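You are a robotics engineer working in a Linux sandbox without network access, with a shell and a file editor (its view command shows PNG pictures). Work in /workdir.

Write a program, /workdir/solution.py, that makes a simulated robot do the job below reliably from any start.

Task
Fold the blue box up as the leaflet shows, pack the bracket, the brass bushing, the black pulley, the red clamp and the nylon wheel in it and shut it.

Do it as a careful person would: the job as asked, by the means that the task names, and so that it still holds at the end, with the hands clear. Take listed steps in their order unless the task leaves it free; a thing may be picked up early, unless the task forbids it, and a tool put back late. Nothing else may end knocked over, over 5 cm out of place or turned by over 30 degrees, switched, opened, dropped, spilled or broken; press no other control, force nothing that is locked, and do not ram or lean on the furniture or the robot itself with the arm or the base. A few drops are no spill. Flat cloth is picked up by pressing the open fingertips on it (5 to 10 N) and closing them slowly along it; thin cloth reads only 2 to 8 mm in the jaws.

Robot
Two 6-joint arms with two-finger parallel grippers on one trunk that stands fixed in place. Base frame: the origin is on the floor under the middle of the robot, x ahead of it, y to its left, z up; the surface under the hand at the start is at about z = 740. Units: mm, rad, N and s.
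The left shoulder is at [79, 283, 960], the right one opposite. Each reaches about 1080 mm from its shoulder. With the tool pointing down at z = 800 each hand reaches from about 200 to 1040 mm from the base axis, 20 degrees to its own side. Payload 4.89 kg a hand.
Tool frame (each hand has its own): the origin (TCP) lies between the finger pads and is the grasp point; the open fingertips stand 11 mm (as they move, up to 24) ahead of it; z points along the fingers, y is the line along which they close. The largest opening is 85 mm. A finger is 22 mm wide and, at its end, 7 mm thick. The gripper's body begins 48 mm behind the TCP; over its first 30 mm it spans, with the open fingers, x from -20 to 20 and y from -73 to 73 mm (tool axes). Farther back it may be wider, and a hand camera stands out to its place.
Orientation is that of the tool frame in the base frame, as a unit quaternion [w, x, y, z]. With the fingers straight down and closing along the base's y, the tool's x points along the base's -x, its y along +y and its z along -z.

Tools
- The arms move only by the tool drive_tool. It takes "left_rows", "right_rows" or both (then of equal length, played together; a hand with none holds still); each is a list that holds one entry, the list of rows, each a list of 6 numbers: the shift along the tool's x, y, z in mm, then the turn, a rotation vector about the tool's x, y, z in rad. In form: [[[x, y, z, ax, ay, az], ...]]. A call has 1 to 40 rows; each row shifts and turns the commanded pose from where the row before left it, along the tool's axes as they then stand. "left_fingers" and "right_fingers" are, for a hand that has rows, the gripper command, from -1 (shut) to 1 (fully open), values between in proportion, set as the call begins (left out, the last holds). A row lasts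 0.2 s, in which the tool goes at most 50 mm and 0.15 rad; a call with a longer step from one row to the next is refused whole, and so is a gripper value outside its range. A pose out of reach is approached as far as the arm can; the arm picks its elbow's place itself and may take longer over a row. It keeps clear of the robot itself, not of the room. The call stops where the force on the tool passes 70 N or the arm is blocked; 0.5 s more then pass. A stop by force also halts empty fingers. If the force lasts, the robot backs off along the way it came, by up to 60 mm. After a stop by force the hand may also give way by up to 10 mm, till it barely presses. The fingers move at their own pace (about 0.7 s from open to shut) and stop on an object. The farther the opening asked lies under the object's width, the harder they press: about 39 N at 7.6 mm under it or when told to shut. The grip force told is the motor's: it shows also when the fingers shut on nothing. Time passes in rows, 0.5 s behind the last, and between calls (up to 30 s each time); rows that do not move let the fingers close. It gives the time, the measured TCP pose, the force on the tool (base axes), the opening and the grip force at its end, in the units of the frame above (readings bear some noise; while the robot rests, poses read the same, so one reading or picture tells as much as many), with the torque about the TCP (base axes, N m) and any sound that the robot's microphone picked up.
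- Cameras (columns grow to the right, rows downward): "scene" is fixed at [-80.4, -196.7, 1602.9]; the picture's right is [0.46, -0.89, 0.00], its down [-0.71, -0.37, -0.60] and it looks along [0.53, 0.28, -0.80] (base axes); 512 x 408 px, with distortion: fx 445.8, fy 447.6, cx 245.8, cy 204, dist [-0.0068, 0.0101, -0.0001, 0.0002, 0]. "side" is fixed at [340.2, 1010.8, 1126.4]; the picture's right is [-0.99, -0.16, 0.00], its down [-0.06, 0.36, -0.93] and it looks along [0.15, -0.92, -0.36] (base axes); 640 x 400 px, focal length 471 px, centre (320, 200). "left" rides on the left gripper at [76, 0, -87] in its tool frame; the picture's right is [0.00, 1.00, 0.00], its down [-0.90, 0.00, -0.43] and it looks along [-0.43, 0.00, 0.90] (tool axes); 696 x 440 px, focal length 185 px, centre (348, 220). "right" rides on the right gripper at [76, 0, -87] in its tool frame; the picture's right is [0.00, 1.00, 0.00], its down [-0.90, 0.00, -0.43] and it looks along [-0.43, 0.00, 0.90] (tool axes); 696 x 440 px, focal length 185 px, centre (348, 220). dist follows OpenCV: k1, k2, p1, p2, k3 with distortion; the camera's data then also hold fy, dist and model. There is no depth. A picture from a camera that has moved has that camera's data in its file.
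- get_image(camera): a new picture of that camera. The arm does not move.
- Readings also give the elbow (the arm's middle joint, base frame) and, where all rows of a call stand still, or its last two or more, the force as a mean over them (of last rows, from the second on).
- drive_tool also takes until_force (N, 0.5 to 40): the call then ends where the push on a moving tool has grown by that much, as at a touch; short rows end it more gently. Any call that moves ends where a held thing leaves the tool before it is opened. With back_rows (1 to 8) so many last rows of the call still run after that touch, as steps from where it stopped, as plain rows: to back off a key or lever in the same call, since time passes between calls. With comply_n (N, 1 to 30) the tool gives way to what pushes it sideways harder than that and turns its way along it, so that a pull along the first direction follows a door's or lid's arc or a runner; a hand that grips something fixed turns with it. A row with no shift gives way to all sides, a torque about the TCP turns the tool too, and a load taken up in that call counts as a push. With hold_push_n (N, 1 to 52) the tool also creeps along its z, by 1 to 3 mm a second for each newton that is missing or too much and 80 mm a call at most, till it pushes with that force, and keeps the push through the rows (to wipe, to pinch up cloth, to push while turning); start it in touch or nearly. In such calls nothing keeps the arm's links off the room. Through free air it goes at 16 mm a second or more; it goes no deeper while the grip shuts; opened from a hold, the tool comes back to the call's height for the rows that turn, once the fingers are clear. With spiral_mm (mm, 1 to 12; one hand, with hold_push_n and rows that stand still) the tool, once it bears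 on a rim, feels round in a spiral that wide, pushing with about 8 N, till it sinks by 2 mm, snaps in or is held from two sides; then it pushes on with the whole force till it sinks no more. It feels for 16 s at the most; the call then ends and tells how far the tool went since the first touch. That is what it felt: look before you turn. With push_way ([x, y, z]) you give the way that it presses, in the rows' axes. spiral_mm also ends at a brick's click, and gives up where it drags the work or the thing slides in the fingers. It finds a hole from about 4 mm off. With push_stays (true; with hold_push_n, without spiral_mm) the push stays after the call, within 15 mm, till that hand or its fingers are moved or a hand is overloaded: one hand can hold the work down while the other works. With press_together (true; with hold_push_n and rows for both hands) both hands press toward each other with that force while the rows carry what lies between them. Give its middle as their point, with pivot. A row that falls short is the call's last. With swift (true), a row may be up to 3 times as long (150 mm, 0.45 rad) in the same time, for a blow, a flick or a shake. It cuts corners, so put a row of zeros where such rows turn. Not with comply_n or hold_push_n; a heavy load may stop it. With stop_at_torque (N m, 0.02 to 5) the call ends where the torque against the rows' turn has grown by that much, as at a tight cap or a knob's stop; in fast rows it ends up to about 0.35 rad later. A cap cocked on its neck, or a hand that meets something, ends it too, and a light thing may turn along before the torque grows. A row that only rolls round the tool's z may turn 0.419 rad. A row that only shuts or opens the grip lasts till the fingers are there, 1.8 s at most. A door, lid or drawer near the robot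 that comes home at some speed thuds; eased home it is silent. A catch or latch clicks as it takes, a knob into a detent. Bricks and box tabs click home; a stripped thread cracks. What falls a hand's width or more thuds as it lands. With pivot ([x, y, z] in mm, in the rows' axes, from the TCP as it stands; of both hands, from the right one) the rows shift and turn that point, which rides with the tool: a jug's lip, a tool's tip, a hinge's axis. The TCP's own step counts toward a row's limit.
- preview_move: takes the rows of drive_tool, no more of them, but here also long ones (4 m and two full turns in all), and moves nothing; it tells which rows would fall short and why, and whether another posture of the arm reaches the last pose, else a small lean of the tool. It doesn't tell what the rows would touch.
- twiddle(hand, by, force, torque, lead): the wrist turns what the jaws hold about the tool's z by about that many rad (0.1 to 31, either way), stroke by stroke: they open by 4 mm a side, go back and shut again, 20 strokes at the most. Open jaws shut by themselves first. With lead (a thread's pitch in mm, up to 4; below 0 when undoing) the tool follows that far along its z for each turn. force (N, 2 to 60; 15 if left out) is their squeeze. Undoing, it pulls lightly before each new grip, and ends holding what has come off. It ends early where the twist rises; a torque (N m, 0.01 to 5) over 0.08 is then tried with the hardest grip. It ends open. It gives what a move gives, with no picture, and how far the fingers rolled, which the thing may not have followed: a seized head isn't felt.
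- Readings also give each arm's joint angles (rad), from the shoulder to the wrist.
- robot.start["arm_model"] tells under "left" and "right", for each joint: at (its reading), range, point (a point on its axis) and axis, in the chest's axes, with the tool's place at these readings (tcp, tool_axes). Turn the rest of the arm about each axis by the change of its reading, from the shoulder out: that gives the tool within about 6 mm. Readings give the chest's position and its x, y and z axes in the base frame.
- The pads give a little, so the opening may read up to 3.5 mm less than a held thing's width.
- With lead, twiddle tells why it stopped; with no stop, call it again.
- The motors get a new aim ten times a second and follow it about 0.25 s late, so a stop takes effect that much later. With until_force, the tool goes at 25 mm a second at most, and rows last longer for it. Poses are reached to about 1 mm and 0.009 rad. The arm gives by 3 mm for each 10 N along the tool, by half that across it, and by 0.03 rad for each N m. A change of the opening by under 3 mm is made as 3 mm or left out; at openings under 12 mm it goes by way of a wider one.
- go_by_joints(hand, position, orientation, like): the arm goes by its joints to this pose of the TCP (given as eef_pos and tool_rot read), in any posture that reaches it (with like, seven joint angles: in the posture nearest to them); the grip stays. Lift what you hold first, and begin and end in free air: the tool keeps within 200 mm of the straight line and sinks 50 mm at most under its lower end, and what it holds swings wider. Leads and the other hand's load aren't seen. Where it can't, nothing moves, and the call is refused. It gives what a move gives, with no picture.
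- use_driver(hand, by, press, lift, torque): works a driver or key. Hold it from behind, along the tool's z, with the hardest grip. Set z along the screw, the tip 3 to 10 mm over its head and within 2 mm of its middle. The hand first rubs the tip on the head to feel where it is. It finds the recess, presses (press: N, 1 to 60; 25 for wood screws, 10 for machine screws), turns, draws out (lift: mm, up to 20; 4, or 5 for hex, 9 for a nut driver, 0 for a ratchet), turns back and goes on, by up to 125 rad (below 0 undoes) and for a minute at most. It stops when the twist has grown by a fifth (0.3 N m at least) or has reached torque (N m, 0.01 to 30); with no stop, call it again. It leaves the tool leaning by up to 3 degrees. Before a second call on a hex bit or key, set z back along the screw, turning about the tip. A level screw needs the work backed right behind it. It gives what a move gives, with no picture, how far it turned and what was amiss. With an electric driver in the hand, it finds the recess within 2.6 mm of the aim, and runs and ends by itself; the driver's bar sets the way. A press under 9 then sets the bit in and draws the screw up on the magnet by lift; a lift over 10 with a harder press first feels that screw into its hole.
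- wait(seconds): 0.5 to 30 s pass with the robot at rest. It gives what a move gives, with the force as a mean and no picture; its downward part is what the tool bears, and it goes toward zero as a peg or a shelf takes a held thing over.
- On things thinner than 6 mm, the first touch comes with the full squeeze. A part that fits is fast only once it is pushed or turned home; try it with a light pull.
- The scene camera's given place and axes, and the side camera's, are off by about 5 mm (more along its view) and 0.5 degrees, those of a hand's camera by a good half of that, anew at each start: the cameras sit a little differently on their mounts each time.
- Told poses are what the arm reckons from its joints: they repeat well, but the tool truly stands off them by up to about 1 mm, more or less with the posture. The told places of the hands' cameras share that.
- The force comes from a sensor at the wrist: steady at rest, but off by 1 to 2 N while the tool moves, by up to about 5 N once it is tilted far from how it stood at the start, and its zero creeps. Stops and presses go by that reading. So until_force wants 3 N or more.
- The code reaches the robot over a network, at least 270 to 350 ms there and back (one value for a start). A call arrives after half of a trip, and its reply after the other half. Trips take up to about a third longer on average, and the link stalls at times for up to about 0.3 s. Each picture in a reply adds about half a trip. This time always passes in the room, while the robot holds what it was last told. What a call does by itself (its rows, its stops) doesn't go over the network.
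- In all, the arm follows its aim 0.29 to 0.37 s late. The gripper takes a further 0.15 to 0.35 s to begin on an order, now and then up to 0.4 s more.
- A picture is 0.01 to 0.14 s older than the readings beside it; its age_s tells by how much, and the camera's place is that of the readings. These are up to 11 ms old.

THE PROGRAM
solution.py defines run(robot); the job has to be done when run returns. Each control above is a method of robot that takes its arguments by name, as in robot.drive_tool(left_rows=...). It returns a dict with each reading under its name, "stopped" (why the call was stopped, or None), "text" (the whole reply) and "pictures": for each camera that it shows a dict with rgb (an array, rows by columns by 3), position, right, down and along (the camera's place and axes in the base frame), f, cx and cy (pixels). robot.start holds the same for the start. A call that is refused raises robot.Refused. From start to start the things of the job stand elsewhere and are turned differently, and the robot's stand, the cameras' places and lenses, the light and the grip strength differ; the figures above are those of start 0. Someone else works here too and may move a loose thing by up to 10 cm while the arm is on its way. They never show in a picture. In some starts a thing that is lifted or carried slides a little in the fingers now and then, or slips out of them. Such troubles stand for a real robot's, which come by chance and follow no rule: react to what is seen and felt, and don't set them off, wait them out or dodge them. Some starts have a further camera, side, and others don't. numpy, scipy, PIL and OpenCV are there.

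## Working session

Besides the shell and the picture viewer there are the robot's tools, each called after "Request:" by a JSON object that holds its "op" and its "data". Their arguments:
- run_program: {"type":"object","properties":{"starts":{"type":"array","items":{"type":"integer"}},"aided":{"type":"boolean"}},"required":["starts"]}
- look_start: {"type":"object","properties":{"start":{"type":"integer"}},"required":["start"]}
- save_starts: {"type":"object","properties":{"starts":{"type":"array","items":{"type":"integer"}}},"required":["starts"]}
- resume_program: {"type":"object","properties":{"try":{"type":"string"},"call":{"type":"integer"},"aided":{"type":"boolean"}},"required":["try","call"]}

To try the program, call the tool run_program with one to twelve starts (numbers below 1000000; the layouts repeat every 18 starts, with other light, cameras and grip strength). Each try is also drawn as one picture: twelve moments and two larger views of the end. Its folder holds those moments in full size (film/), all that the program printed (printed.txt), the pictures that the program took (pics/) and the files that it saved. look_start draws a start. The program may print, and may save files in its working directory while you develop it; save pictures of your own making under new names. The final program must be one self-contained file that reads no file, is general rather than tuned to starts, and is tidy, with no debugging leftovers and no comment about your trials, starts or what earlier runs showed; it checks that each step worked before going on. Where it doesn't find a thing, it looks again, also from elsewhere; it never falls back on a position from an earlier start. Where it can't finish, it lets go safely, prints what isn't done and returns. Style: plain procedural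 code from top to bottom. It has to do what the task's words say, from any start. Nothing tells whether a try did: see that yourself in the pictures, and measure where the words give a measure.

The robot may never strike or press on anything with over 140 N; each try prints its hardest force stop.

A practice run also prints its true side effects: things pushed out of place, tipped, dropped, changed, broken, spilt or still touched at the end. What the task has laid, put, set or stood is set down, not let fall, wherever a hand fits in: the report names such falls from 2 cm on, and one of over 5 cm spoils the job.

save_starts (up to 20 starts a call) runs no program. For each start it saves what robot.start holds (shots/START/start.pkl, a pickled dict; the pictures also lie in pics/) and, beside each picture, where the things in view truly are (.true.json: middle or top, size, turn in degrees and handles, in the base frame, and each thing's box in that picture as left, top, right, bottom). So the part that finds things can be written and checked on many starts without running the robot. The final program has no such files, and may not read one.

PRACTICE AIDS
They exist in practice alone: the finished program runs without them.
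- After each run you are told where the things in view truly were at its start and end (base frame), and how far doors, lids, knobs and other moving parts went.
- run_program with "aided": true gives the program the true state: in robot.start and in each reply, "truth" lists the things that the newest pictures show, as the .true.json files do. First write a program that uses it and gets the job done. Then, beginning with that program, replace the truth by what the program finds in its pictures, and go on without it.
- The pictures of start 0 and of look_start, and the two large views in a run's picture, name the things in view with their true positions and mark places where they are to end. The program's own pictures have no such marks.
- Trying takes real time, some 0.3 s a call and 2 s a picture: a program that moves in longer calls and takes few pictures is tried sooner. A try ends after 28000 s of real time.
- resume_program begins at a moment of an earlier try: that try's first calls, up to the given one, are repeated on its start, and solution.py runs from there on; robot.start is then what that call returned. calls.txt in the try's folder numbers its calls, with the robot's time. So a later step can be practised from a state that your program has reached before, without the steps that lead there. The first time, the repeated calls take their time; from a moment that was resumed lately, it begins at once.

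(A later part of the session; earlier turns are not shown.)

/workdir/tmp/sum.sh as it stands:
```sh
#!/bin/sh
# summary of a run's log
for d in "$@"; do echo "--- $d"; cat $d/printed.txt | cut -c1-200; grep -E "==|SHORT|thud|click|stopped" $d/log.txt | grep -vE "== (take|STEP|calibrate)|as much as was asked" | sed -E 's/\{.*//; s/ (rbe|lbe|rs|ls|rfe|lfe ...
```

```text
truly, at the start (base frame, mm): blue box middle [557.0, 245.0, 741.0], turned 3.0 degrees; bracket middle [569.0, -201.0, 749.0], turned -99.0 degrees; blue box inside top [557.0, 246.0, 743.0], turned 3.0 degrees; brass bushing middle [507.0, -24.0, 750.0], turned 36.0 degrees; black pulley middle [382.0, -3.0, 749.0], turned -119.0 degrees; red clamp middle [376.0, 161.0, 749.0], turned 64.0 degrees; nylon wheel middle [687.0, -38.0, 750.0], turned -130.0 degrees; blue box back wall middle [551.0, 356.0, 741.0], turned to 0.0 degrees (shut 90.0, open 0.0); box leaflet middle [789.0, 302.0, 873.0], turned -86.0 degrees; blue box right back ear middle [667.0, 362.0, 741.0], turned to 0.0 degrees (shut 90.0, open 0.0); blue box lid middle [545.0, 462.0, 741.0], turned to 0.0 degrees (shut 90.0, open 0.0); blue box left back ear middle [435.0, 349.0, 741.0], turned to 0.0 degrees (shut 90.0, open 0.0); blue box right side middle [673.0, 251.0, 741.0], turned to -0.0 degrees (shut 90.0, open 0.0); blue box left side middle [441.0, 238.0, 741.0], turned to 0.0 degrees (shut 90.0, open 0.0); blue box right lid wing middle [651.0, 471.0, 741.0], turned to 0.0 degrees (shut 90.0, open 0.0); blue box left lid wing middle [439.0, 459.0, 741.0], turned to 0.0 degrees (shut 90.0, open 0.0)
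truly, at the end (base frame, mm): blue box middle [508.0, 55.0, 741.0], turned -3.0 degrees; bracket middle [509.0, 92.0, 752.0], turned 177.0 degrees; blue box inside top [508.0, 57.0, 743.0], turned -3.0 degrees; brass bushing middle [452.0, 95.0, 753.0], turned 33.0 degrees; black pulley middle [471.0, 33.0, 752.0], turned -122.0 degrees; red clamp middle [565.0, 89.0, 752.0], turned -3.0 degrees; nylon wheel middle [543.0, 30.0, 753.0], turned -133.0 degrees; green work shirt middle [635.0, -494.0, 781.0], its own corners (two of the hem, then the upper outer ends) [[499.0, -450.0, 742.0], [635.0, -476.0, 741.0], [549.0, -571.0, 743.0], [565.0, -415.0, 741.0]], the middle of its top edge [774.0, -503.0, 749.0], 13% lying open; black thumb nut middle [570.0, 678.0, 754.0], turned -90.0 degrees; bronze half nut middle [618.0, 678.0, 761.0], turned -90.0 degrees; black thumb nut middle [570.0, 738.0, 754.0], turned -90.0 degrees; bronze half nut middle [618.0, 738.0, 761.0], turned -90.0 degrees; box leaflet middle [789.0, 302.0, 873.0], turned -86.0 degrees
truly, parts that move: blue box back wall turns from 90 (shut) to 0 (open) degrees: 0 at the start, -0.1 to 90.6 on the way, 87.7 at the end; blue box right back ear turns from 90 (shut) to 0 (open) degrees: 0 at the start, -42.9 to 158.2 on the way, 90.6 at the end; blue box lid turns from 90 (shut) to 0 (open) degrees: 0 at the start, -1.2 to 92.5 on the way, 92.5 at the end; blue box left back ear turns from 90 (shut) to 0 (open) degrees: 0 at the start, -49.3 to 161 on the way, 92.1 at the end; blue box right side turns from 90 (shut) to 0 (open) degrees: -0 at the start, -0 to 150.3 on the way, 89.7 at the end; blue box left side turns from 90 (shut) to 0 (open) degrees: 0 at the start, 0 to 151.9 on the way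, 90.4 at the end; blue box right lid wing turns from 90 (shut) to 0 (open) degrees: 0 at the start, 0 to 161.9 on the way, 95.8 at the end; blue box left lid wing turns from 90 (shut) to 0 (open) degrees: 0 at the start, 0 to 159.7 on the way, 94.4 at the end
While locking the front wall: the inner wall is caught on an ear
The box is folded, packed and shut.

start 215: the program ran to its end; ended at 996 s after 376 calls; force stops 0; side effects: none; picture: runs/075_start215/film.png
truly, at the start (base frame, mm): blue box middle [455.0, 244.0, 741.0], turned 15.0 degrees; bracket middle [349.0, -186.0, 749.0], turned -99.0 degrees; blue box inside top [455.0, 246.0, 743.0], turned 15.0 degrees; brass bushing middle [404.0, -1.0, 750.0], turned 32.0 degrees; black pulley middle [558.0, -135.0, 749.0], turned 73.0 degrees; red clamp middle [300.0, -25.0, 749.0], turned 94.0 degrees; nylon wheel middle [463.0, -43.0, 750.0], turned -6.0 degrees; blue box right back ear middle [538.0, 382.0, 741.0], turned to 0.0 degrees (shut 90.0, open 0.0); blue box right side middle [567.0, 275.0, 741.0], turned to 0.0 degrees (shut 90.0, open 0.0); blue box right lid wing middle [499.0, 485.0, 741.0], turned to 0.0 degrees (shut 90.0, open 0.0); blue box back wall middle [426.0, 352.0, 741.0], turned to -0.0 degrees (shut 90.0, open 0.0); blue box right front ear middle [597.0, 167.0, 741.0], turned to -0.0 degrees (shut 90.0, open 0.0); blue box lid middle [397.0, 454.0, 741.0], turned to 0.0 degrees (shut 90.0, open 0.0); blue box front wall middle [485.0, 137.0, 741.0], turned to -0.0 degrees (shut 90.0, open 0.0); box leaflet middle [832.0, 143.0, 873.0], turned -108.0 degrees; blue box wall top middle [493.0, 110.0, 741.0], turned to -0.0 degrees (shut 90.0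, open 0.0)
truly, at the end (base frame, mm): blue box middle [524.0, 140.0, 741.0], turned -2.0 degrees; bracket middle [526.0, 176.0, 752.0], turned 178.0 degrees; blue box inside top [524.0, 142.0, 743.0], turned -2.0 degrees; brass bushing middle [469.0, 178.0, 753.0], turned 30.0 degrees; black pulley middle [488.0, 117.0, 752.0], turned 72.0 degrees; red clamp middle [580.0, 175.0, 752.0], turned 178.0 degrees; nylon wheel middle [560.0, 115.0, 753.0], turned -8.0 degrees; green work shirt middle [585.0, -494.0, 781.0], its own corners (two of the hem, then the upper outer ends) [[449.0, -450.0, 742.0], [585.0, -476.0, 741.0], [499.0, -571.0, 743.0], [515.0, -415.0, 741.0]], the middle of its top edge [724.0, -503.0, 749.0], 13% lying open; black thumb nut middle [520.0, 678.0, 754.0], turned -90.0 degrees; bronze half nut middle [568.0, 678.0, 761.0], turned -90.0 degrees; black thumb nut middle [520.0, 738.0, 754.0], turned -90.0 degrees; bronze half nut middle [568.0, 738.0, 761.0], turned -90.0 degrees; blue box back wall middle [527.0, 228.0, 766.0], turned to 87.6 degrees (shut 90.0, open 0.0); blue box left back ear middle [463.0, 225.0, 766.0], turned to 91.7 degrees (shut 90.0, open 0.0); blue box right back ear middle [591.0, 220.0, 766.0], turned to 91.8 degrees (shut 90.0, open 0.0); short lead screw middle [618.0, 768.0, 763.0], turned 180.0 degrees
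truly, parts that move: blue box right back ear turns from 90 (shut) to 0 (open) degrees: 0 at the start, -49.5 to 162.8 on the way, 91.8 at the end; blue box right side turns from 90 (shut) to 0 (open) degrees: 0 at the start, 0 to 152 on the way, 90.7 at the end; blue box right lid wing turns from 90 (shut) to 0 (open) degrees: 0 at the start, 0 to 160.4 on the way, 94.9 at the end; blue box back wall turns from 90 (shut) to 0 (open) degrees: -0 at the start, -0 to 90.6 on the way, 87.6 at the end; blue box right front ear turns from 90 (shut) to 0 (open) degrees: -0 at the start, -49.6 to 154.9 on the way, 89.6 at the end; blue box lid turns from 90 (shut) to 0 (open) degrees: 0 at the start, -1.8 to 92.5 on the way, 92.5 at the end; blue box front wall turns from 90 (shut) to 0 (open) degrees: -0 at the start, -0.1 to 90.8 on the way, 89.4 at the end; blue box wall top turns from 90 (shut) to 0 (open) degrees: -0 at the start, -0.2 to 98.4 on the way, 89 at the end
The box is folded, packed and shut.

start 216: the program ran to its end; ended at 1099 s after 410 calls; force stops 0; side effects: none; picture: runs/075_start216/film.png
truly, at the start (base frame, mm): blue box middle [477.0, 211.0, 741.0], turned -1.0 degrees; bracket middle [321.0, -49.0, 749.0], turned -91.0 degrees; blue box inside top [477.0, 213.0, 743.0], turned -1.0 degrees; brass bushing middle [260.0, 42.0, 750.0], turned 122.0 degrees; black pulley middle [518.0, -90.0, 749.0], turned -85.0 degrees; red clamp middle [452.0, -150.0, 749.0], turned 9.0 degrees; nylon wheel middle [359.0, -265.0, 750.0], turned -138.0 degrees; box leaflet middle [752.0, 205.0, 873.0], turned -107.0 degrees; blue box right back ear middle [595.0, 320.0, 741.0], turned to 0.0 degrees (shut 90.0, open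 0.0); blue box right lid wing middle [588.0, 430.0, 741.0], turned to 0.0 degrees (shut 90.0, open 0.0); blue box right side middle [593.0, 209.0, 741.0], turned to 0.0 degrees (shut 90.0, open 0.0); blue box back wall middle [479.0, 323.0, 741.0], turned to -0.0 degrees (shut 90.0, open 0.0); blue box lid middle [482.0, 429.0, 741.0], turned to 0.0 degrees (shut 90.0, open 0.0); green work shirt middle [535.0, -544.0, 781.0], its own corners (two of the hem, then the upper outer ends) [[399.0, -500.0, 742.0], [535.0, -526.0, 741.0], [449.0, -621.0, 743.0], [465.0, -465.0, 741.0]], the middle of its top edge [674.0, -553.0, 749.0], 13% lying open; blue box right front ear middle [591.0, 97.0, 741.0], turned to -0.0 degrees (shut 90.0, open 0.0); graduated collar middle [742.0, 624.0, 783.0], turned -90.0 degrees
truly, at the end (base frame, mm): blue box middle [433.0, -53.0, 741.0], turned -1.0 degrees; bracket middle [433.0, -18.0, 752.0], turned 179.0 degrees; blue box inside top [433.0, -52.0, 743.0], turned -1.0 degrees; brass bushing middle [376.0, -18.0, 753.0], turned 111.0 degrees; black pulley middle [398.0, -77.0, 752.0], turned -85.0 degrees; red clamp middle [490.0, -19.0, 752.0], turned -1.0 degrees; nylon wheel middle [468.0, -80.0, 753.0], turned -138.0 degrees; green work shirt middle [535.0, -544.0, 781.0], its own corners (two of the hem, then the upper outer ends) [[399.0, -500.0, 742.0], [535.0, -526.0, 741.0], [449.0, -621.0, 743.0], [465.0, -465.0, 741.0]], the middle of its top edge [674.0, -553.0, 749.0], 13% lying open; bronze half nut middle [518.0, 628.0, 761.0], turned -90.0 degrees; black thumb nut middle [470.0, 628.0, 754.0], turned -90.0 degrees; bronze half nut middle [518.0, 688.0, 761.0], turned -90.0 degrees; black thumb nut middle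 [470.0, 688.0, 754.0], turned -90.0 degrees; short lead screw middle [568.0, 718.0, 763.0], turned 180.0 degrees; wing lock screw middle [518.0, 748.0, 766.0], turned -90.0 degrees; long lead screw middle [614.0, 718.0, 763.0], turned 180.0 degrees; brass thumb nut middle [470.0, 748.0, 754.0], turned -90.0 degrees
truly, parts that move: blue box right back ear turns from 90 (shut) to 0 (open) degrees: 0 at the start, -49 to 156.9 on the way, 90.8 at the end; blue box right lid wing turns from 90 (shut) to 0 (open) degrees: 0 at the start, 0 to 160.6 on the way, 95.1 at the end; blue box right side turns from 90 (shut) to 0 (open) degrees: 0 at the start, 0 to 151.9 on the way, 90.2 at the end; blue box back wall turns from 90 (shut) to 0 (open) degrees: -0 at the start, -0 to 90.6 on the way, 87.8 at the end; blue box lid turns from 90 (shut) to 0 (open) degrees: 0 at the start, -1.5 to 92.5 on the way, 92.5 at the end; blue box right front ear turns from 90 (shut) to 0 (open) degrees: -0 at the start, -49 to 154.8 on the way, 89.6 at the end; blue box lid flap turns from 90 (shut) to 0 (open) degrees: 0 at the start, -1.2 to 126.6 on the way, 87.2 at the end; blue box left lid wing turns from 90 (shut) to 0 (open) degrees: 0 at the start, 0 to 158 on the way, 93.5 at the end
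The box is folded, packed and shut.

start 217: the program ran to its end; ended at 1113 s after 435 calls; force stops 0; side effects: none; picture: runs/075_start217/film.png
truly, at the start (base frame, mm): blue box middle [433.0, 171.0, 741.0], turned 1.0 degrees; bracket middle [318.0, -206.0, 749.0], turned -1.0 degrees; blue box inside top [433.0, 172.0, 743.0], turned 1.0 degrees; brass bushing middle [360.0, -72.0, 750.0], turned 18.0 degrees; black pulley middle [378.0, -138.0, 749.0], turned 129.0 degrees; red clamp middle [445.0, -87.0, 749.0], turned -112.0 degrees; nylon wheel middle [485.0, -195.0, 750.0], turned 177.0 degrees; box leaflet middle [723.0, 253.0, 873.0], turned -78.0 degrees; green work shirt middle [535.0, -544.0, 781.0], its own corners (two of the hem, then the upper outer ends) [[399.0, -500.0, 742.0], [535.0, -526.0, 741.0], [449.0, -621.0, 743.0], [465.0, -465.0, 741.0]], the middle of its top edge [674.0, -553.0, 749.0], 13% lying open; blue box right side middle [549.0, 172.0, 741.0], turned to 0.0 degrees (shut 90.0, open 0.0); blue box right back ear middle [548.0, 283.0, 741.0], turned to 0.0 degrees (shut 90.0, open 0.0); blue box right front ear middle [551.0, 60.0, 741.0], turned to -0.0 degrees (shut 90.0, open 0.0); blue box back wall middle [432.0, 282.0, 741.0], turned to -0.0 degrees (shut 90.0, open 0.0); blue box front wall middle [435.0, 59.0, 741.0], turned to -0.0 degrees (shut 90.0, open 0.0); blue box wall top middle [435.0, 31.0, 741.0], turned to -0.0 degrees (shut 90.0, open 0.0); blue box inner wall middle [436.0, 4.0, 741.0], turned to 0.0 degrees (shut 90.0, open 0.0)
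truly, at the end (base frame, mm): blue box middle [491.0, -5.0, 741.0], turned 15.0 degrees; bracket middle [482.0, 28.0, 752.0], turned 15.0 degrees; blue box inside top [490.0, -4.0, 743.0], turned 15.0 degrees; brass bushing middle [426.0, 15.0, 753.0], turned 27.0 degrees; black pulley middle [461.0, -38.0, 752.0], turned 128.0 degrees; red clamp middle [534.0, 40.0, 752.0], turned -165.0 degrees; nylon wheel middle [531.0, -22.0, 753.0], turned -94.0 degrees; green work shirt middle [535.0, -544.0, 781.0], its own corners (two of the hem, then the upper outer ends) [[399.0, -500.0, 742.0], [535.0, -526.0, 741.0], [449.0, -621.0, 743.0], [465.0, -465.0, 741.0]], the middle of its top edge [674.0, -553.0, 749.0], 13% lying open; bronze half nut middle [518.0, 628.0, 761.0], turned -90.0 degrees; black thumb nut middle [470.0, 628.0, 754.0], turned -90.0 degrees; bronze half nut middle [518.0, 688.0, 761.0], turned -90.0 degrees; black thumb nut middle [470.0, 688.0, 754.0], turned -90.0 degrees; short lead screw middle [568.0, 718.0, 763.0], turned 180.0 degrees; wing lock screw middle [518.0, 748.0, 766.0], turned -90.0 degrees; long lead screw middle [614.0, 718.0, 763.0], turned 180.0 degrees; brass thumb nut middle [470.0, 748.0, 754.0], turned -90.0 degrees
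truly, parts that move: blue box right side turns from 90 (shut) to 0 (open) degrees: 0 at the start, 0 to 153.2 on the way, 91.3 at the end; blue box right back ear turns from 90 (shut) to 0 (open) degrees: 0 at the start, -53.8 to 159.5 on the way, 92.1 at the end; blue box right front ear turns from 90 (shut) to 0 (open) degrees: -0 at the start, -53.8 to 153.6 on the way, 89.6 at the end; blue box back wall turns from 90 (shut) to 0 (open) degrees: -0 at the start, -0 to 90.6 on the way, 87.8 at the end; blue box front wall turns from 90 (shut) to 0 (open) degrees: -0 at the start, -0 to 90.9 on the way, 89.4 at the end; blue box wall top turns from 90 (shut) to 0 (open) degrees: -0 at the start, -0.2 to 98.8 on the way, 89.7 at the end; blue box inner wall turns from 90 (shut) to 0 (open) degrees: 0 at the start, 0 to 107.2 on the way, 89.4 at the end; blue box lid flap turns from 90 (shut) to 0 (open) degrees: 0 at the start, -1.1 to 124.2 on the way, 86.5 at the end
While packing the nylon wheel: stopped in row 11 (right hand): the held thing left the tool; the commanded pose is now the measured one
The box is folded, packed and shut.

start 218: the program ran to its end; ended at 1105 s after 414 calls; force stops 0; side effects: none; picture: runs/075_start218/film.png
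truly, at the start (base frame, mm): blue box middle [562.0, 257.0, 741.0], turned 16.0 degrees; bracket middle [367.0, -13.0, 749.0], turned -135.0 degrees; blue box inside top [562.0, 259.0, 743.0], turned 16.0 degrees; brass bushing middle [552.0, 17.0, 750.0], turned -160.0 degrees; black pulley middle [515.0, -70.0, 749.0], turned 67.0 degrees; red clamp middle [673.0, -111.0, 749.0], turned -5.0 degrees; nylon wheel middle [594.0, -85.0, 750.0], turned 49.0 degrees; blue box back wall middle [531.0, 364.0, 741.0], turned to -0.0 degrees (shut 90.0, open 0.0); blue box left back ear middle [420.0, 331.0, 741.0], turned to 0.0 degrees (shut 90.0, open 0.0); blue box left side middle [451.0, 225.0, 741.0], turned to 0.0 degrees (shut 90.0, open 0.0); blue box right back ear middle [643.0, 396.0, 741.0], turned to 0.0 degrees (shut 90.0, open 0.0); blue box right side middle [674.0, 290.0, 741.0], turned to 0.0 degrees (shut 90.0, open 0.0); blue box lid middle [502.0, 466.0, 741.0], turned to 0.0 degrees (shut 90.0, open 0.0); blue box left lid wing middle [399.0, 440.0, 741.0], turned to 0.0 degrees (shut 90.0, open 0.0); blue box front wall middle [593.0, 150.0, 741.0], turned to -0.0 degrees (shut 90.0, open 0.0); blue box left front ear middle [482.0, 117.0, 741.0], turned to -0.0 degrees (shut 90.0, open 0.0)
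truly, at the end (base frame, mm): blue box middle [572.0, 134.0, 741.0], turned 9.0 degrees; bracket middle [567.0, 167.0, 752.0], turned -171.0 degrees; blue box inside top [572.0, 135.0, 743.0], turned 9.0 degrees; brass bushing middle [511.0, 160.0, 753.0], turned -160.0 degrees; black pulley middle [542.0, 103.0, 752.0], turned 64.0 degrees; red clamp middle [621.0, 177.0, 752.0], turned 9.0 degrees; nylon wheel middle [610.0, 115.0, 753.0], turned 49.0 degrees; green work shirt middle [635.0, -494.0, 781.0], its own corners (two of the hem, then the upper outer ends) [[499.0, -450.0, 742.0], [635.0, -476.0, 741.0], [549.0, -571.0, 743.0], [565.0, -415.0, 741.0]], the middle of its top edge [774.0, -503.0, 749.0], 13% lying open; black thumb nut middle [570.0, 678.0, 754.0], turned -90.0 degrees; bronze half nut middle [618.0, 678.0, 761.0], turned -90.0 degrees; black thumb nut middle [570.0, 738.0, 754.0], turned -90.0 degrees; bronze half nut middle [618.0, 738.0, 761.0], turned -90.0 degrees; blue box back wall middle [558.0, 220.0, 766.0], turned to 87.7 degrees (shut 90.0, open 0.0); blue box left back ear middle [496.0, 205.0, 765.0], turned to 92.4 degrees (shut 90.0, open 0.0); blue box right back ear middle [622.0, 225.0, 766.0], turned to 91.2 degrees (shut 90.0, open 0.0); brass thumb nut middle [570.0, 798.0, 754.0], turned -90.0 degrees
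truly, parts that move: blue box back wall turns from 90 (shut) to 0 (open) degrees: -0 at the start, -0 to 90.6 on the way, 87.7 at the end; blue box left back ear turns from 90 (shut) to 0 (open) degrees: 0 at the start, -52 to 162.3 on the way, 92.4 at the end; blue box left side turns from 90 (shut) to 0 (open) degrees: 0 at the start, 0 to 152.7 on the way, 91 at the end; blue box right back ear turns from 90 (shut) to 0 (open) degrees: 0 at the start, -42.8 to 159.6 on the way, 91.2 at the end; blue box right side turns from 90 (shut) to 0 (open) degrees: 0 at the start, 0 to 150.3 on the way, 90.9 at the end; blue box lid turns from 90 (shut) to 0 (open) degrees: 0 at the start, -1.1 to 92.5 on the way, 92.5 at the end; blue box left lid wing turns from 90 (shut) to 0 (open) degrees: 0 at the start, 0 to 155.9 on the way, 92.1 at the end; blue box front wall turns from 90 (shut) to 0 (open) degrees: -0 at the start, -0.1 to 90.9 on the way, 89.4 at the end
While measuring the cameras: stopped in row 3 (right hand): the held thing left the tool; the commanded pose is now the measured one
While packing the bracket: stopped in row 3 (right hand): the held thing left the tool; the commanded pose is now the measured one
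The box is folded, packed and shut.

start 219: the program ran to its end; ended at 967 s after 351 calls; force stops 0; side effects: none; picture: runs/075_start219/film.png
truly, at the start (base frame, mm): blue box middle [536.0, 132.0, 741.0], turned -12.0 degrees; bracket middle [490.0, -230.0, 749.0], turned -62.0 degrees; blue box inside top [536.0, 134.0, 743.0], turned -12.0 degrees; brass bushing middle [616.0, -291.0, 750.0], turned -84.0 degrees; black pulley middle [579.0, -208.0, 749.0], turned 100.0 degrees; red clamp middle [414.0, -160.0, 749.0], turned 107.0 degrees; nylon wheel middle [361.0, -27.0, 750.0], turned 13.0 degrees; box leaflet middle [800.0, 172.0, 873.0], turned -96.0 degrees; blue box right back ear middle [672.0, 216.0, 741.0], turned to 0.0 degrees (shut 90.0, open 0.0); blue box back wall middle [559.0, 241.0, 741.0], turned to -0.0 degrees (shut 90.0, open 0.0); blue box right side middle [650.0, 108.0, 741.0], turned to 0.0 degrees (shut 90.0, open 0.0); blue box right lid wing middle [686.0, 326.0, 741.0], turned to 0.0 degrees (shut 90.0, open 0.0); blue box lid middle [581.0, 345.0, 741.0], turned to 0.0 degrees (shut 90.0, open 0.0); blue box left back ear middle [446.0, 264.0, 741.0], turned to 0.0 degrees (shut 90.0, open 0.0); blue box left side middle [422.0, 156.0, 741.0], turned to 0.0 degrees (shut 90.0, open 0.0); blue box right front ear middle [626.0, -2.0, 741.0], turned to -0.0 degrees (shut 90.0, open 0.0)
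truly, at the end (base frame, mm): blue box middle [497.0, 127.0, 741.0], turned -12.0 degrees; bracket middle [504.0, 162.0, 752.0], turned -12.0 degrees; blue box inside top [498.0, 129.0, 743.0], turned -12.0 degrees; brass bushing middle [446.0, 174.0, 753.0], turned -80.0 degrees; black pulley middle [458.0, 110.0, 752.0], turned 97.0 degrees; red clamp middle [558.0, 151.0, 752.0], turned 167.0 degrees; nylon wheel middle [526.0, 96.0, 753.0], turned 11.0 degrees; black thumb nut middle [570.0, 578.0, 754.0], turned -90.0 degrees; green work shirt middle [635.0, -594.0, 781.0], its own corners (two of the hem, then the upper outer ends) [[499.0, -550.0, 742.0], [635.0, -576.0, 741.0], [549.0, -671.0, 743.0], [565.0, -515.0, 741.0]], the middle of its top edge [774.0, -603.0, 749.0], 13% lying open; bronze half nut middle [618.0, 578.0, 761.0], turned -90.0 degrees; black thumb nut middle [570.0, 638.0, 754.0], turned -90.0 degrees; bronze half nut middle [618.0, 638.0, 761.0], turned -90.0 degrees; brass thumb nut middle [570.0, 698.0, 754.0], turned -90.0 degrees; wing lock screw middle [618.0, 698.0, 766.0], turned -90.0 degrees; short lead screw middle [668.0, 668.0, 763.0], turned 180.0 degrees; blue box left back ear middle [452.0, 220.0, 765.0], turned to 91.9 degrees (shut 90.0, open 0.0)
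truly, parts that move: blue box right back ear turns from 90 (shut) to 0 (open) degrees: 0 at the start, -46.2 to 159.7 on the way, 91.6 at the end; blue box back wall turns from 90 (shut) to 0 (open) degrees: -0 at the start, -0.1 to 90.6 on the way, 87.6 at the end; blue box right side turns from 90 (shut) to 0 (open) degrees: 0 at the start, 0 to 151.1 on the way, 91.1 at the end; blue box right lid wing turns from 90 (shut) to 0 (open) degrees: 0 at the start, 0 to 160.8 on the way, 95.2 at the end; blue box lid turns from 90 (shut) to 0 (open) degrees: 0 at the start, -1.3 to 92.1 on the way, 92.1 at the end; blue box left back ear turns from 90 (shut) to 0 (open) degrees: 0 at the start, -47.3 to 162.1 on the way, 91.9 at the end; blue box left side turns from 90 (shut) to 0 (open) degrees: 0 at the start, 0 to 151.4 on the way, 91.1 at the end; blue box right front ear turns from 90 (shut) to 0 (open) degrees: -0 at the start, -46.3 to 154.1 on the way, 89.6 at the end
The box is folded, packed and shut.
```

```bash
cd /workdir; tmp/sum.sh runs/075_start2{02,14,17,18} | grep -vE "slide_box" | cut -c1-140 | head -120
```

```text
--- runs/075_start202
While measuring the cameras: the nylon wheel is not in the fingers
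The box is folded, packed and shut.
== survey [655.6  92.6 739.7  50.1] err [0.6 0.6 0.1] true  
== survey [655.5  92.6 739.7  50.1] err [0.5 0.6 0.1] true  
== left side [92.0] [664.9  62.7 739.6  18.7] err [ 0.9 -0.3 -0.3] true lbe=-22
== right side [95.0] [665.4  62.3 739.6  19.4] err [ 0.4 -0.7  0.4] true rbe=-30 rs=92 rfe=-30 lbe=-22 ls=87
== right front ear left front ear [95.0, 98.0] [667.1  63.5 739.6  19.3] err [ 1.1 -0.5  0.3] true rbe=-30 rs=92 lbe=-22 lfe=87
== front wall [90.0] [667.   68.7 739.6  19. ] err [ 1.  -0.3 -0. ] true rbe=-30 rs=92 wt=79 lbe=-22 iw=100
#203 563s lock_front_wall>press R [  0.7 -82.7  52.8] F [-2.3 -0.6  7.4] w 0.0  click, click 
== front wall left side right side [89.0, 91.0, 93.0] [667.2  68.8 739.6  19. ] err [ 1.2 -0.2 -0. ] true rbe=-30 rs=92 wt=91 lbe=-22 iw=88
== right back ear left back ear [99.0, 98.0] [667.9  68.5 739.6  18.9] err [-0.1 -0.5 -0.1] true rbe=92 wt=91 lbe=92 iw=88
== back wall [0.0] [668.5  68.2 739.6  18.9] err [ 0.5 -0.8 -0.1] true rbe=92 wt=91 lbe=92 iw=88
== back wall [35.0] [667.9  67.8 739.6  18.4] err [-0.1 -1.2 -0.6] true rbe=92 bw=36 wt=90 lbe=92 iw=89
== back wall left wing [-31.0, 98.0] [670.7  68.6 739.6  18.5] err [  5.7 -14.4   0.5] true rbe=92 bw=32 wt=90 lbe=92 iw=89
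== back wall right wing [-31.0, 99.0] [672.1  68.2 739.6  18.7] err [  5.1 -13.8  -0.3] true rlw=96 rbe=92 bw=32 wt=90 lbe=92 iw=89
== back wall flap [-31.0, 65.0] [673.5  66.9 739.6  18.8] err [  5.5 -14.1  -0.2] true rlw=96 rbe=92 bw=31 wt=90 iw=89
== back wall [30.0] [673.4  66.9 739.6  18.7] err [-0.6 -1.1 -0.3] true rlw=96 rbe=92 bw=32 wt=90 iw=90
== [] [674.2  66.6 739.6  19. ] err [ 0.2 -1.4  0. ] true rlw=96 lf=65 rbe=92 bw=32 wt=90 llw=95 iw=90
== lid_angle 92.0 [675.9  64.2 739.6  18.3] err [ 1.9 -2.8 -0.7] true rlw=96 l=94 lf=86 rbe=92 bw=32 wt=90 llw=95 iw=90
--- runs/075_start214
While locking the front wall: the inner wall is caught on an ear
The box is folded, packed and shut.
== survey [557.  244.5 740.    3.1] err [ 0.  -0.5  0.1] true  
== left side [92.0] [497.   64.1 740.   -3.1] err [-1.   0.1 -0.1] true lbe=-26
== right side [92.0] [496.7  63.4 740.   -2.6] err [-0.3 -0.6  0.4] true lbe=-26 rbe=-21 ls=85 rfe=-21
== right front ear left front ear [94.0, 100.0] [498.8  63.5 740.   -2.8] err [-0.2 -0.5  0.2] true lbe=-26 rbe=-21 lfe=88
== survey [499.8  65.2 740.   -3.2] err [-0.2  0.2 -0.2] true lbe=-26 rbe=-21 fw=51 wt=42 iw=19 lfe=88 
== front wall [90.0] [502.3  64.2 740.   -3.4] err [0.3 0.2 0.6] true lbe=-26 rbe=-21 wt=79 iw=100
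#215 595s lock_front_wall>press R [  0.3 -82.4  52.5] F [-1.5 -0.8  7.7] w 0.0  click, click 
== front wall left side right side [89.0, 92.0, 93.0] [502.6  64.3 740.   -3.4] err [-0.4  0.3 -0.4] true lbe=-26 rbe=-21 wt=90 iw=89
== right back ear left back ear [99.0, 99.0] [502.6  64.  740.   -3.5] err [-0.4 -0.  -0.5] true lbe=93 wt=90 iw=89
== back wall [0.0] [502.8  63.6 740.   -3.5] err [-0.2 -0.4 -0.5] true lbe=93 wt=90 iw=89
== back wall [36.0] [503.1  64.  740.   -3.4] err [ 0.1 -0.   0.6] true bw=37 lbe=93 wt=90 iw=90
== back wall left wing [-30.0, 99.0] [503.   60.4 740.   -3.5] err [ -2.  -13.6   0.5] true bw=31 lbe=93 wt=90 iw=90
== back wall right wing [-31.0, 99.0] [506.4  56.  740.   -2.7] err [ -0.6 -14.    0.3] true bw=31 lbe=92 rlw=96 wt=90 iw=90
== back wall flap [23.0, 64.0] [507.   56.1 740.   -2.7] err [-0.   0.1  0.3] true bw=30 lbe=92 llw=94 rlw=96 wt=90 iw=90 lf=65
== [] [506.8  55.3 740.   -2.5] err [-0.2 -0.7  0.5] true bw=30 lbe=92 llw=94 rlw=96 wt=90 iw=90 lf=65
== lid_angle 93.0 [507.9  53.5 740.   -2.8] err [-0.1 -1.5  0.2] true bw=30 lbe=92 l=92 llw=94 rlw=96 wt=90 iw=90 lf=87
--- runs/075_start217
While packing the nylon wheel: stopped in row 11 (right hand): the held thing left the tool; the commanded pose is now the measured one
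The box is folded, packed and shut.
== survey [432.8 169.5 740.1   0.9] err [-0.2 -1.5 -0.1] true  
== left side [90.0] [481.   -5.9 739.8  14.7] err [-0.  -0.9 -0.3] true lbe=-21
== right side [93.0] [481.2  -6.2 739.8  15.3] err [ 0.2 -1.2  0.3] true rbe=-28 rfe=-28 ls=85 lbe=-21
== right front ear left front ear [94.0, 96.0] [483.   -6.3 739.8  15.1] err [-0.  -1.3  0.1] true rbe=-28 rs=92 rfe=88 lfe=86 lbe=-21
== front wall [90.0] [484.2  -2.5 739.8  15. ] err [ 0.2 -1.5 -0. ] true rbe=-28 rs=92 wt=80 iw=99 lbe=-21
#211 544s lock_front_wall>press R [ -0.4 -83.2  52.9] F [-1.3 -0.1  8.4] w 0.0  click, click 
== front wall left side right side [89.0, 92.0, 93.0] [484.4  -2.8 739.8  15. ] err [ 0.4 -1.8  0. ] true rbe=-28 rs=92 wt=91 iw=88 lbe=-21
== right back ear left back ear [94.0, 99.0] [484.8  -2.3 739.8  14.9] err [-0.2 -1.3 -0.1] true rbe=92 wt=91 iw=88 lbe=94
== back wall [0.0] [484.8  -3.2 739.8  14.9] err [-0.2 -2.2 -0.1] true rbe=92 wt=91 iw=88 lbe=94
== back wall [35.0] [485.4  -5.7 739.8  14.7] err [-0.6 -1.7 -0.3] true rbe=92 bw=35 wt=90 iw=89 lbe=94
== back wall left wing [-31.0, 96.0] [487.4  -5.9 739.8  14.7] err [  3.4 -14.9   0.7] true bw=31 wt=90 iw=89 lbe=94
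== back wall right wing [32.0, 97.0] [489.   -3.4 739.8  14.8] err [-0.  -0.4 -0.2] true rlw=96 bw=33 llw=93 wt=90 iw=89 lbe=94
== back wall flap [27.0, 66.0] [489.4  -4.7 739.8  14.7] err [-0.6 -0.7 -0.3] true rlw=96 bw=30 lf=64 llw=93 wt=90 iw=89 lbe=94
#347 913s pack R [-11.1 -87.5  68.1] F [-0.8  0.2  1.4] w 8.4 stopped in row 11 (right hand): the held thing left the tool; the commanded po
== survey [489.2  -6.2 739.8  14.9] err [-0.8 -2.2 -0.1] true rlw=96 bw=30 lf=64 llw=93 wt=90 iw=89 lbe=94 
== [] [490.1  -5.3 739.8  15.1] err [ 0.1 -1.3  0.1] true rlw=96 bw=30 lf=64 llw=93 wt=90 iw=90 lbe=94
== lid_angle 92.0 [490.2  -7.8 739.8  14.6] err [-0.8 -2.8 -0.4] true rlw=96 rbe=92 l=93 bw=30 lf=86 llw=93 wt=90 iw=89 lbe=93
--- runs/075_start218
While measuring the cameras: stopped in row 3 (right hand): the held thing left the tool; the commanded pose is now the measured one
While packing the bracket: stopped in row 3 (right hand): the held thing left the tool; the commanded pose is now the measured one
The box is folded, packed and shut.
== survey [561.7 258.  739.8  16.3] err [-0.3  1.   0.3] true  
#23 58s make_room>put_aside>take R [-134.9 -301.    32.4] F [ 0.2 -0.6 -0.2] w 31.6 stopped in row 3 (right hand): the held thing left the t
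== survey [561.7 258.  739.8  16.3] err [-0.3  1.   0.3] true  
== left side [92.0] [563.3 137.3 740.6   8.5] err [0.3 1.3 0.5] true lbe=-27
== right side [89.0] [562.9 137.  740.6   9. ] err [-0.1  1.   0. ] true rbe=-21 lbe=-27 ls=87 rfe=-21
== right front ear left front ear [95.0, 96.0] [564.3 138.1 740.6   9.1] err [0.3 1.1 0.1] true rbe=-21 lbe=-27 rfe=88 lfe=88
== front wall [90.0] [566.4 138.7 740.6   8.9] err [ 0.4  0.7 -0.1] true rbe=-21 lbe=-27 wt=79 iw=100
#190 518s lock_front_wall>press R [  0.2 -82.3  52.7] F [-2.3 -1.1  8. ] w 0.0  click, click 
== front wall left side right side [89.0, 92.0, 93.0] [566.7 138.5 740.6   8.9] err [-0.3  0.5 -0.1] true rbe=-21 lbe=-27 wt=91 iw=88
== right back ear left back ear [94.0, 98.0] [567.5 138.1 740.6   8.9] err [-0.5  0.1 -0.1] true rbe=92 lbe=94 wt=91 iw=88
== back wall [0.0] [567.4 138.1 740.6   8.9] err [-0.6  0.1 -0.1] true rbe=92 lbe=94 wt=91 iw=88
== back wall [36.0] [567.3 137.6 740.6   8.9] err [-0.7  0.6 -0.1] true bw=36 rbe=92 lbe=94 wt=90 iw=89
== back wall left wing [-31.0, 94.0] [569.3 134.6 740.6   8.8] err [  2.3 -14.4  -0.2] true bw=31 lbe=94 wt=90 iw=89
== back wall right wing [-31.0, 98.0] [570.8 133.4 740.6   9. ] err [  1.8 -13.6   0. ] true bw=31 lbe=93 rlw=95 wt=90 iw=89
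== back wall flap [25.0, 63.0] [571.1 134.2 740.6   9.1] err [0.1 0.2 0.1] true bw=30 lbe=93 rlw=95 llw=92 wt=90 iw=89 lf=66
#354 956s pack>take R [-224.9 -110.9   31.4] F [ 0.5 -0.6 -1.6] w 0.0 stopped in row 3 (right hand): the held thing left the tool; the comma
== survey [571.7 132.9 740.6   9. ] err [ 0.7 -1.1 -0. ] true bw=30 lbe=93 rlw=95 llw=92 wt=90 iw=89 lf=66 
== [] [570.8 134.8 740.6   9.4] err [-1.2  0.8  0.4] true bw=30 lbe=93 rlw=95 llw=92 wt=90 iw=89 lf=66
== lid_angle 93.0 [572.4 133.6 740.6   9.2] err [ 0.4 -0.4  0.2] true bw=30 l=92 lbe=92 rlw=95 llw=92 wt=90 iw=89 lf=87
```

View /workdir/tmp/leaflet.png

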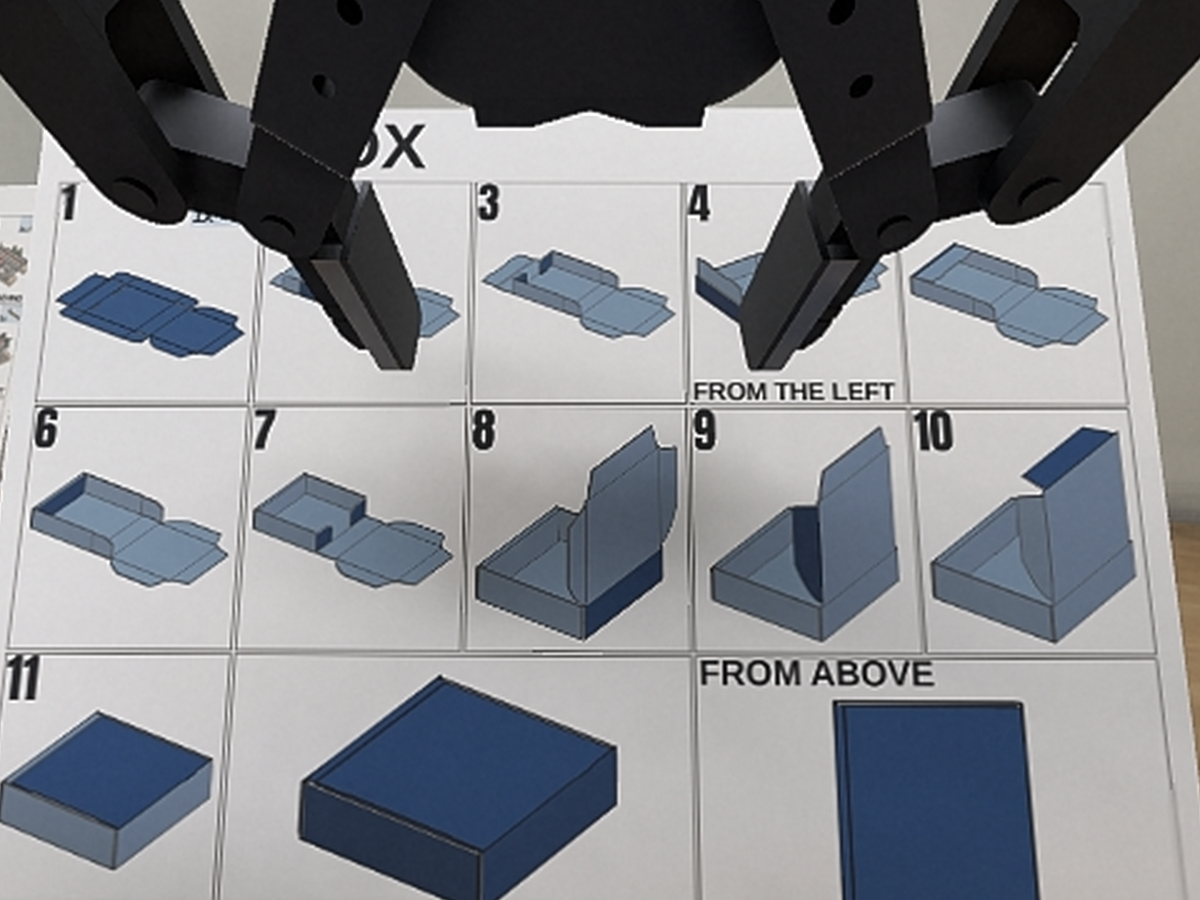

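```bash
cd /workdir && grep -A45 "^#347" runs/075_start217/log.txt | cut -c1-330 | grep -v PIC
```

```text
#347 913s pack R [-11.1 -87.5  68.1] F [-0.8  0.2  1.4] w 8.4 stopped in row 11 (right hand): the held thing left the tool; the commanded pose is now the measured one  
#348 915s withdraw>set_down R [-11.  -87.5  68.2] F [-0.8  0.3  1.1] w 20.0   
#349 917s withdraw>set_down>rise R [-11.  -87.5 100.4] F [-0.6  1.3  1. ] w 20.0   
#350 918s withdraw>rise R [-11.2 -87.  200.4] F [-0.5  0.5  0.9] w 20.0   
#351 922s withdraw>park R [-135.5 -476.9  315.5] F [-0.3  1.4  1. ] w 20.0   
#352 925s survey>look_round>look L [135.2 334.7 290.1] F [-1.6 -0.1  1.8] w 85.2   
#354 929s survey>look_round>look L [224.4 153.3 289.4] F [-2.5  1.4  2.3] w 85.2   
#356 934s survey>look_round>look L [ 87.9  57.  290.1] F [-1.   1.3  0.2] w 85.2   
#358 939s survey>look_round>park L [120.  491.3 330.9] F [-1.  -0.7  0.5] w 85.2   
#359 942s survey>look_round>look R [  12.4 -126.4  289.4] F [0.  1.7 2.3] w 84.8   
#361 946s survey>look_round>look R [ 128.7 -132.2  289.2] F [0.  1.3 1.8] w 84.8   
#363 951s survey>look_round>look R [ 91.2  71.8 289.3] F [-0.7  0.6  0.2] w 84.8   
#365 955s survey>look_round>park R [-135.3 -476.9  329.4] F [-0.4  1.   1.3] w 84.8   
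== survey [489.2  -6.2 739.8  14.9] err [-0.8 -2.2 -0.1] true rlw=96 rbe=91 bw=30 lf=64 rs=91 llw=93 rfe=90 fw=89 wt=90 iw=89 lfe=90 ls=91 lbe=94 {'black pulley': array([462.5, -37. ,   0. ]), 'brass bushing': array([427.,  16.,   0.]), 'red clamp': array([ 521., -280.,    0.]), 'bracket': array([ 319., -205.,    0.]), 'nylon wh
== STEP 13 packing the nylon wheel after call 365
#366 962s pack>take>look R [  -1.3 -130.4   72.4] F [-0.   1.1  2.3] w 84.8   
#368 964s pack>take R [  -3.1 -129.9   33.1] F [-0.7  1.3  1.2] w 54.0   
#369 966s pack>take>descend R [  -2.6 -129.8    8.1] F [-0.3  1.   1.4] w 54.0   
#370 968s pack>take R [  -2.6 -129.8    5.5] F [-0.2  1.   1.4] w 36.0   
#371 970s pack>take R [  -2.8 -130.1   33.5] F [-0.4  1.1  0.3] w 36.0   
== take right nylon wheel [ 519.5 -132.5    0. ]
#372 974s pack R [ 34.6 -24.6  69.3] F [0.4 1.1 1.2] w 35.2   
#373 976s pack R [ 35.  -24.4  32.9] F [-0.5  1.6  0.9] w 35.2   
#374 978s pack>set_down R [ 35.4 -24.3   8.7] F [-0.3  1.2  1.5] w 35.2 stopped in row 9 (right hand): the force on the tool changed by as much as was asked; the commanded pose now lies on the row's line, as far along as the tool got  
#375 980s pack>set_down R [ 35.3 -24.4  10.2] F [-0.6  1.1  1.4] w 47.2   
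#376 982s pack>set_down>rise R [ 35.  -24.2 102.4] F [0.4 1.4 1.1] w 47.2   
#377 983s pack>look R [ 34.7 -24.4 116.8] F [-0.1  1.2  0.7] w 85.2   
== STEP 14 packing the red clamp after call 378
#379 986s pack>take>rise R [ 35.  -23.5 173.1] F [0.2 1.  1.1] w 85.2   
#380 988s pack>take>look R [ -40.2 -272.7   73.3] F [-0.5  1.1  1.2] w 85.2   
#382 991s pack>take R [ -38.9 -273.    32.7] F [-0.2  1.   1.1] w 44.4   
#383 993s pack>take>descend R [ -39.  -272.7    7.3] F [-0.3  1.4  1.5] w 44.4   
#384 995s pack>take R [ -39.  -272.7    5.3] F [-0.4  1.5  1.4] w 26.0   
#385 997s pack>take R [ -39.  -272.9   33.2] F [-0.5  0.9  1.2] w 26.0   
== take right red clamp [ 521. -280.    0.]
#386 1001s pack R [55.6 37.3 68.3] F [-0.1  1.4  0.3] w 26.0   
#387 1002s pack R [56.  34.2 33.6] F [-0.5  1.5  0.5] w 26.0   
```

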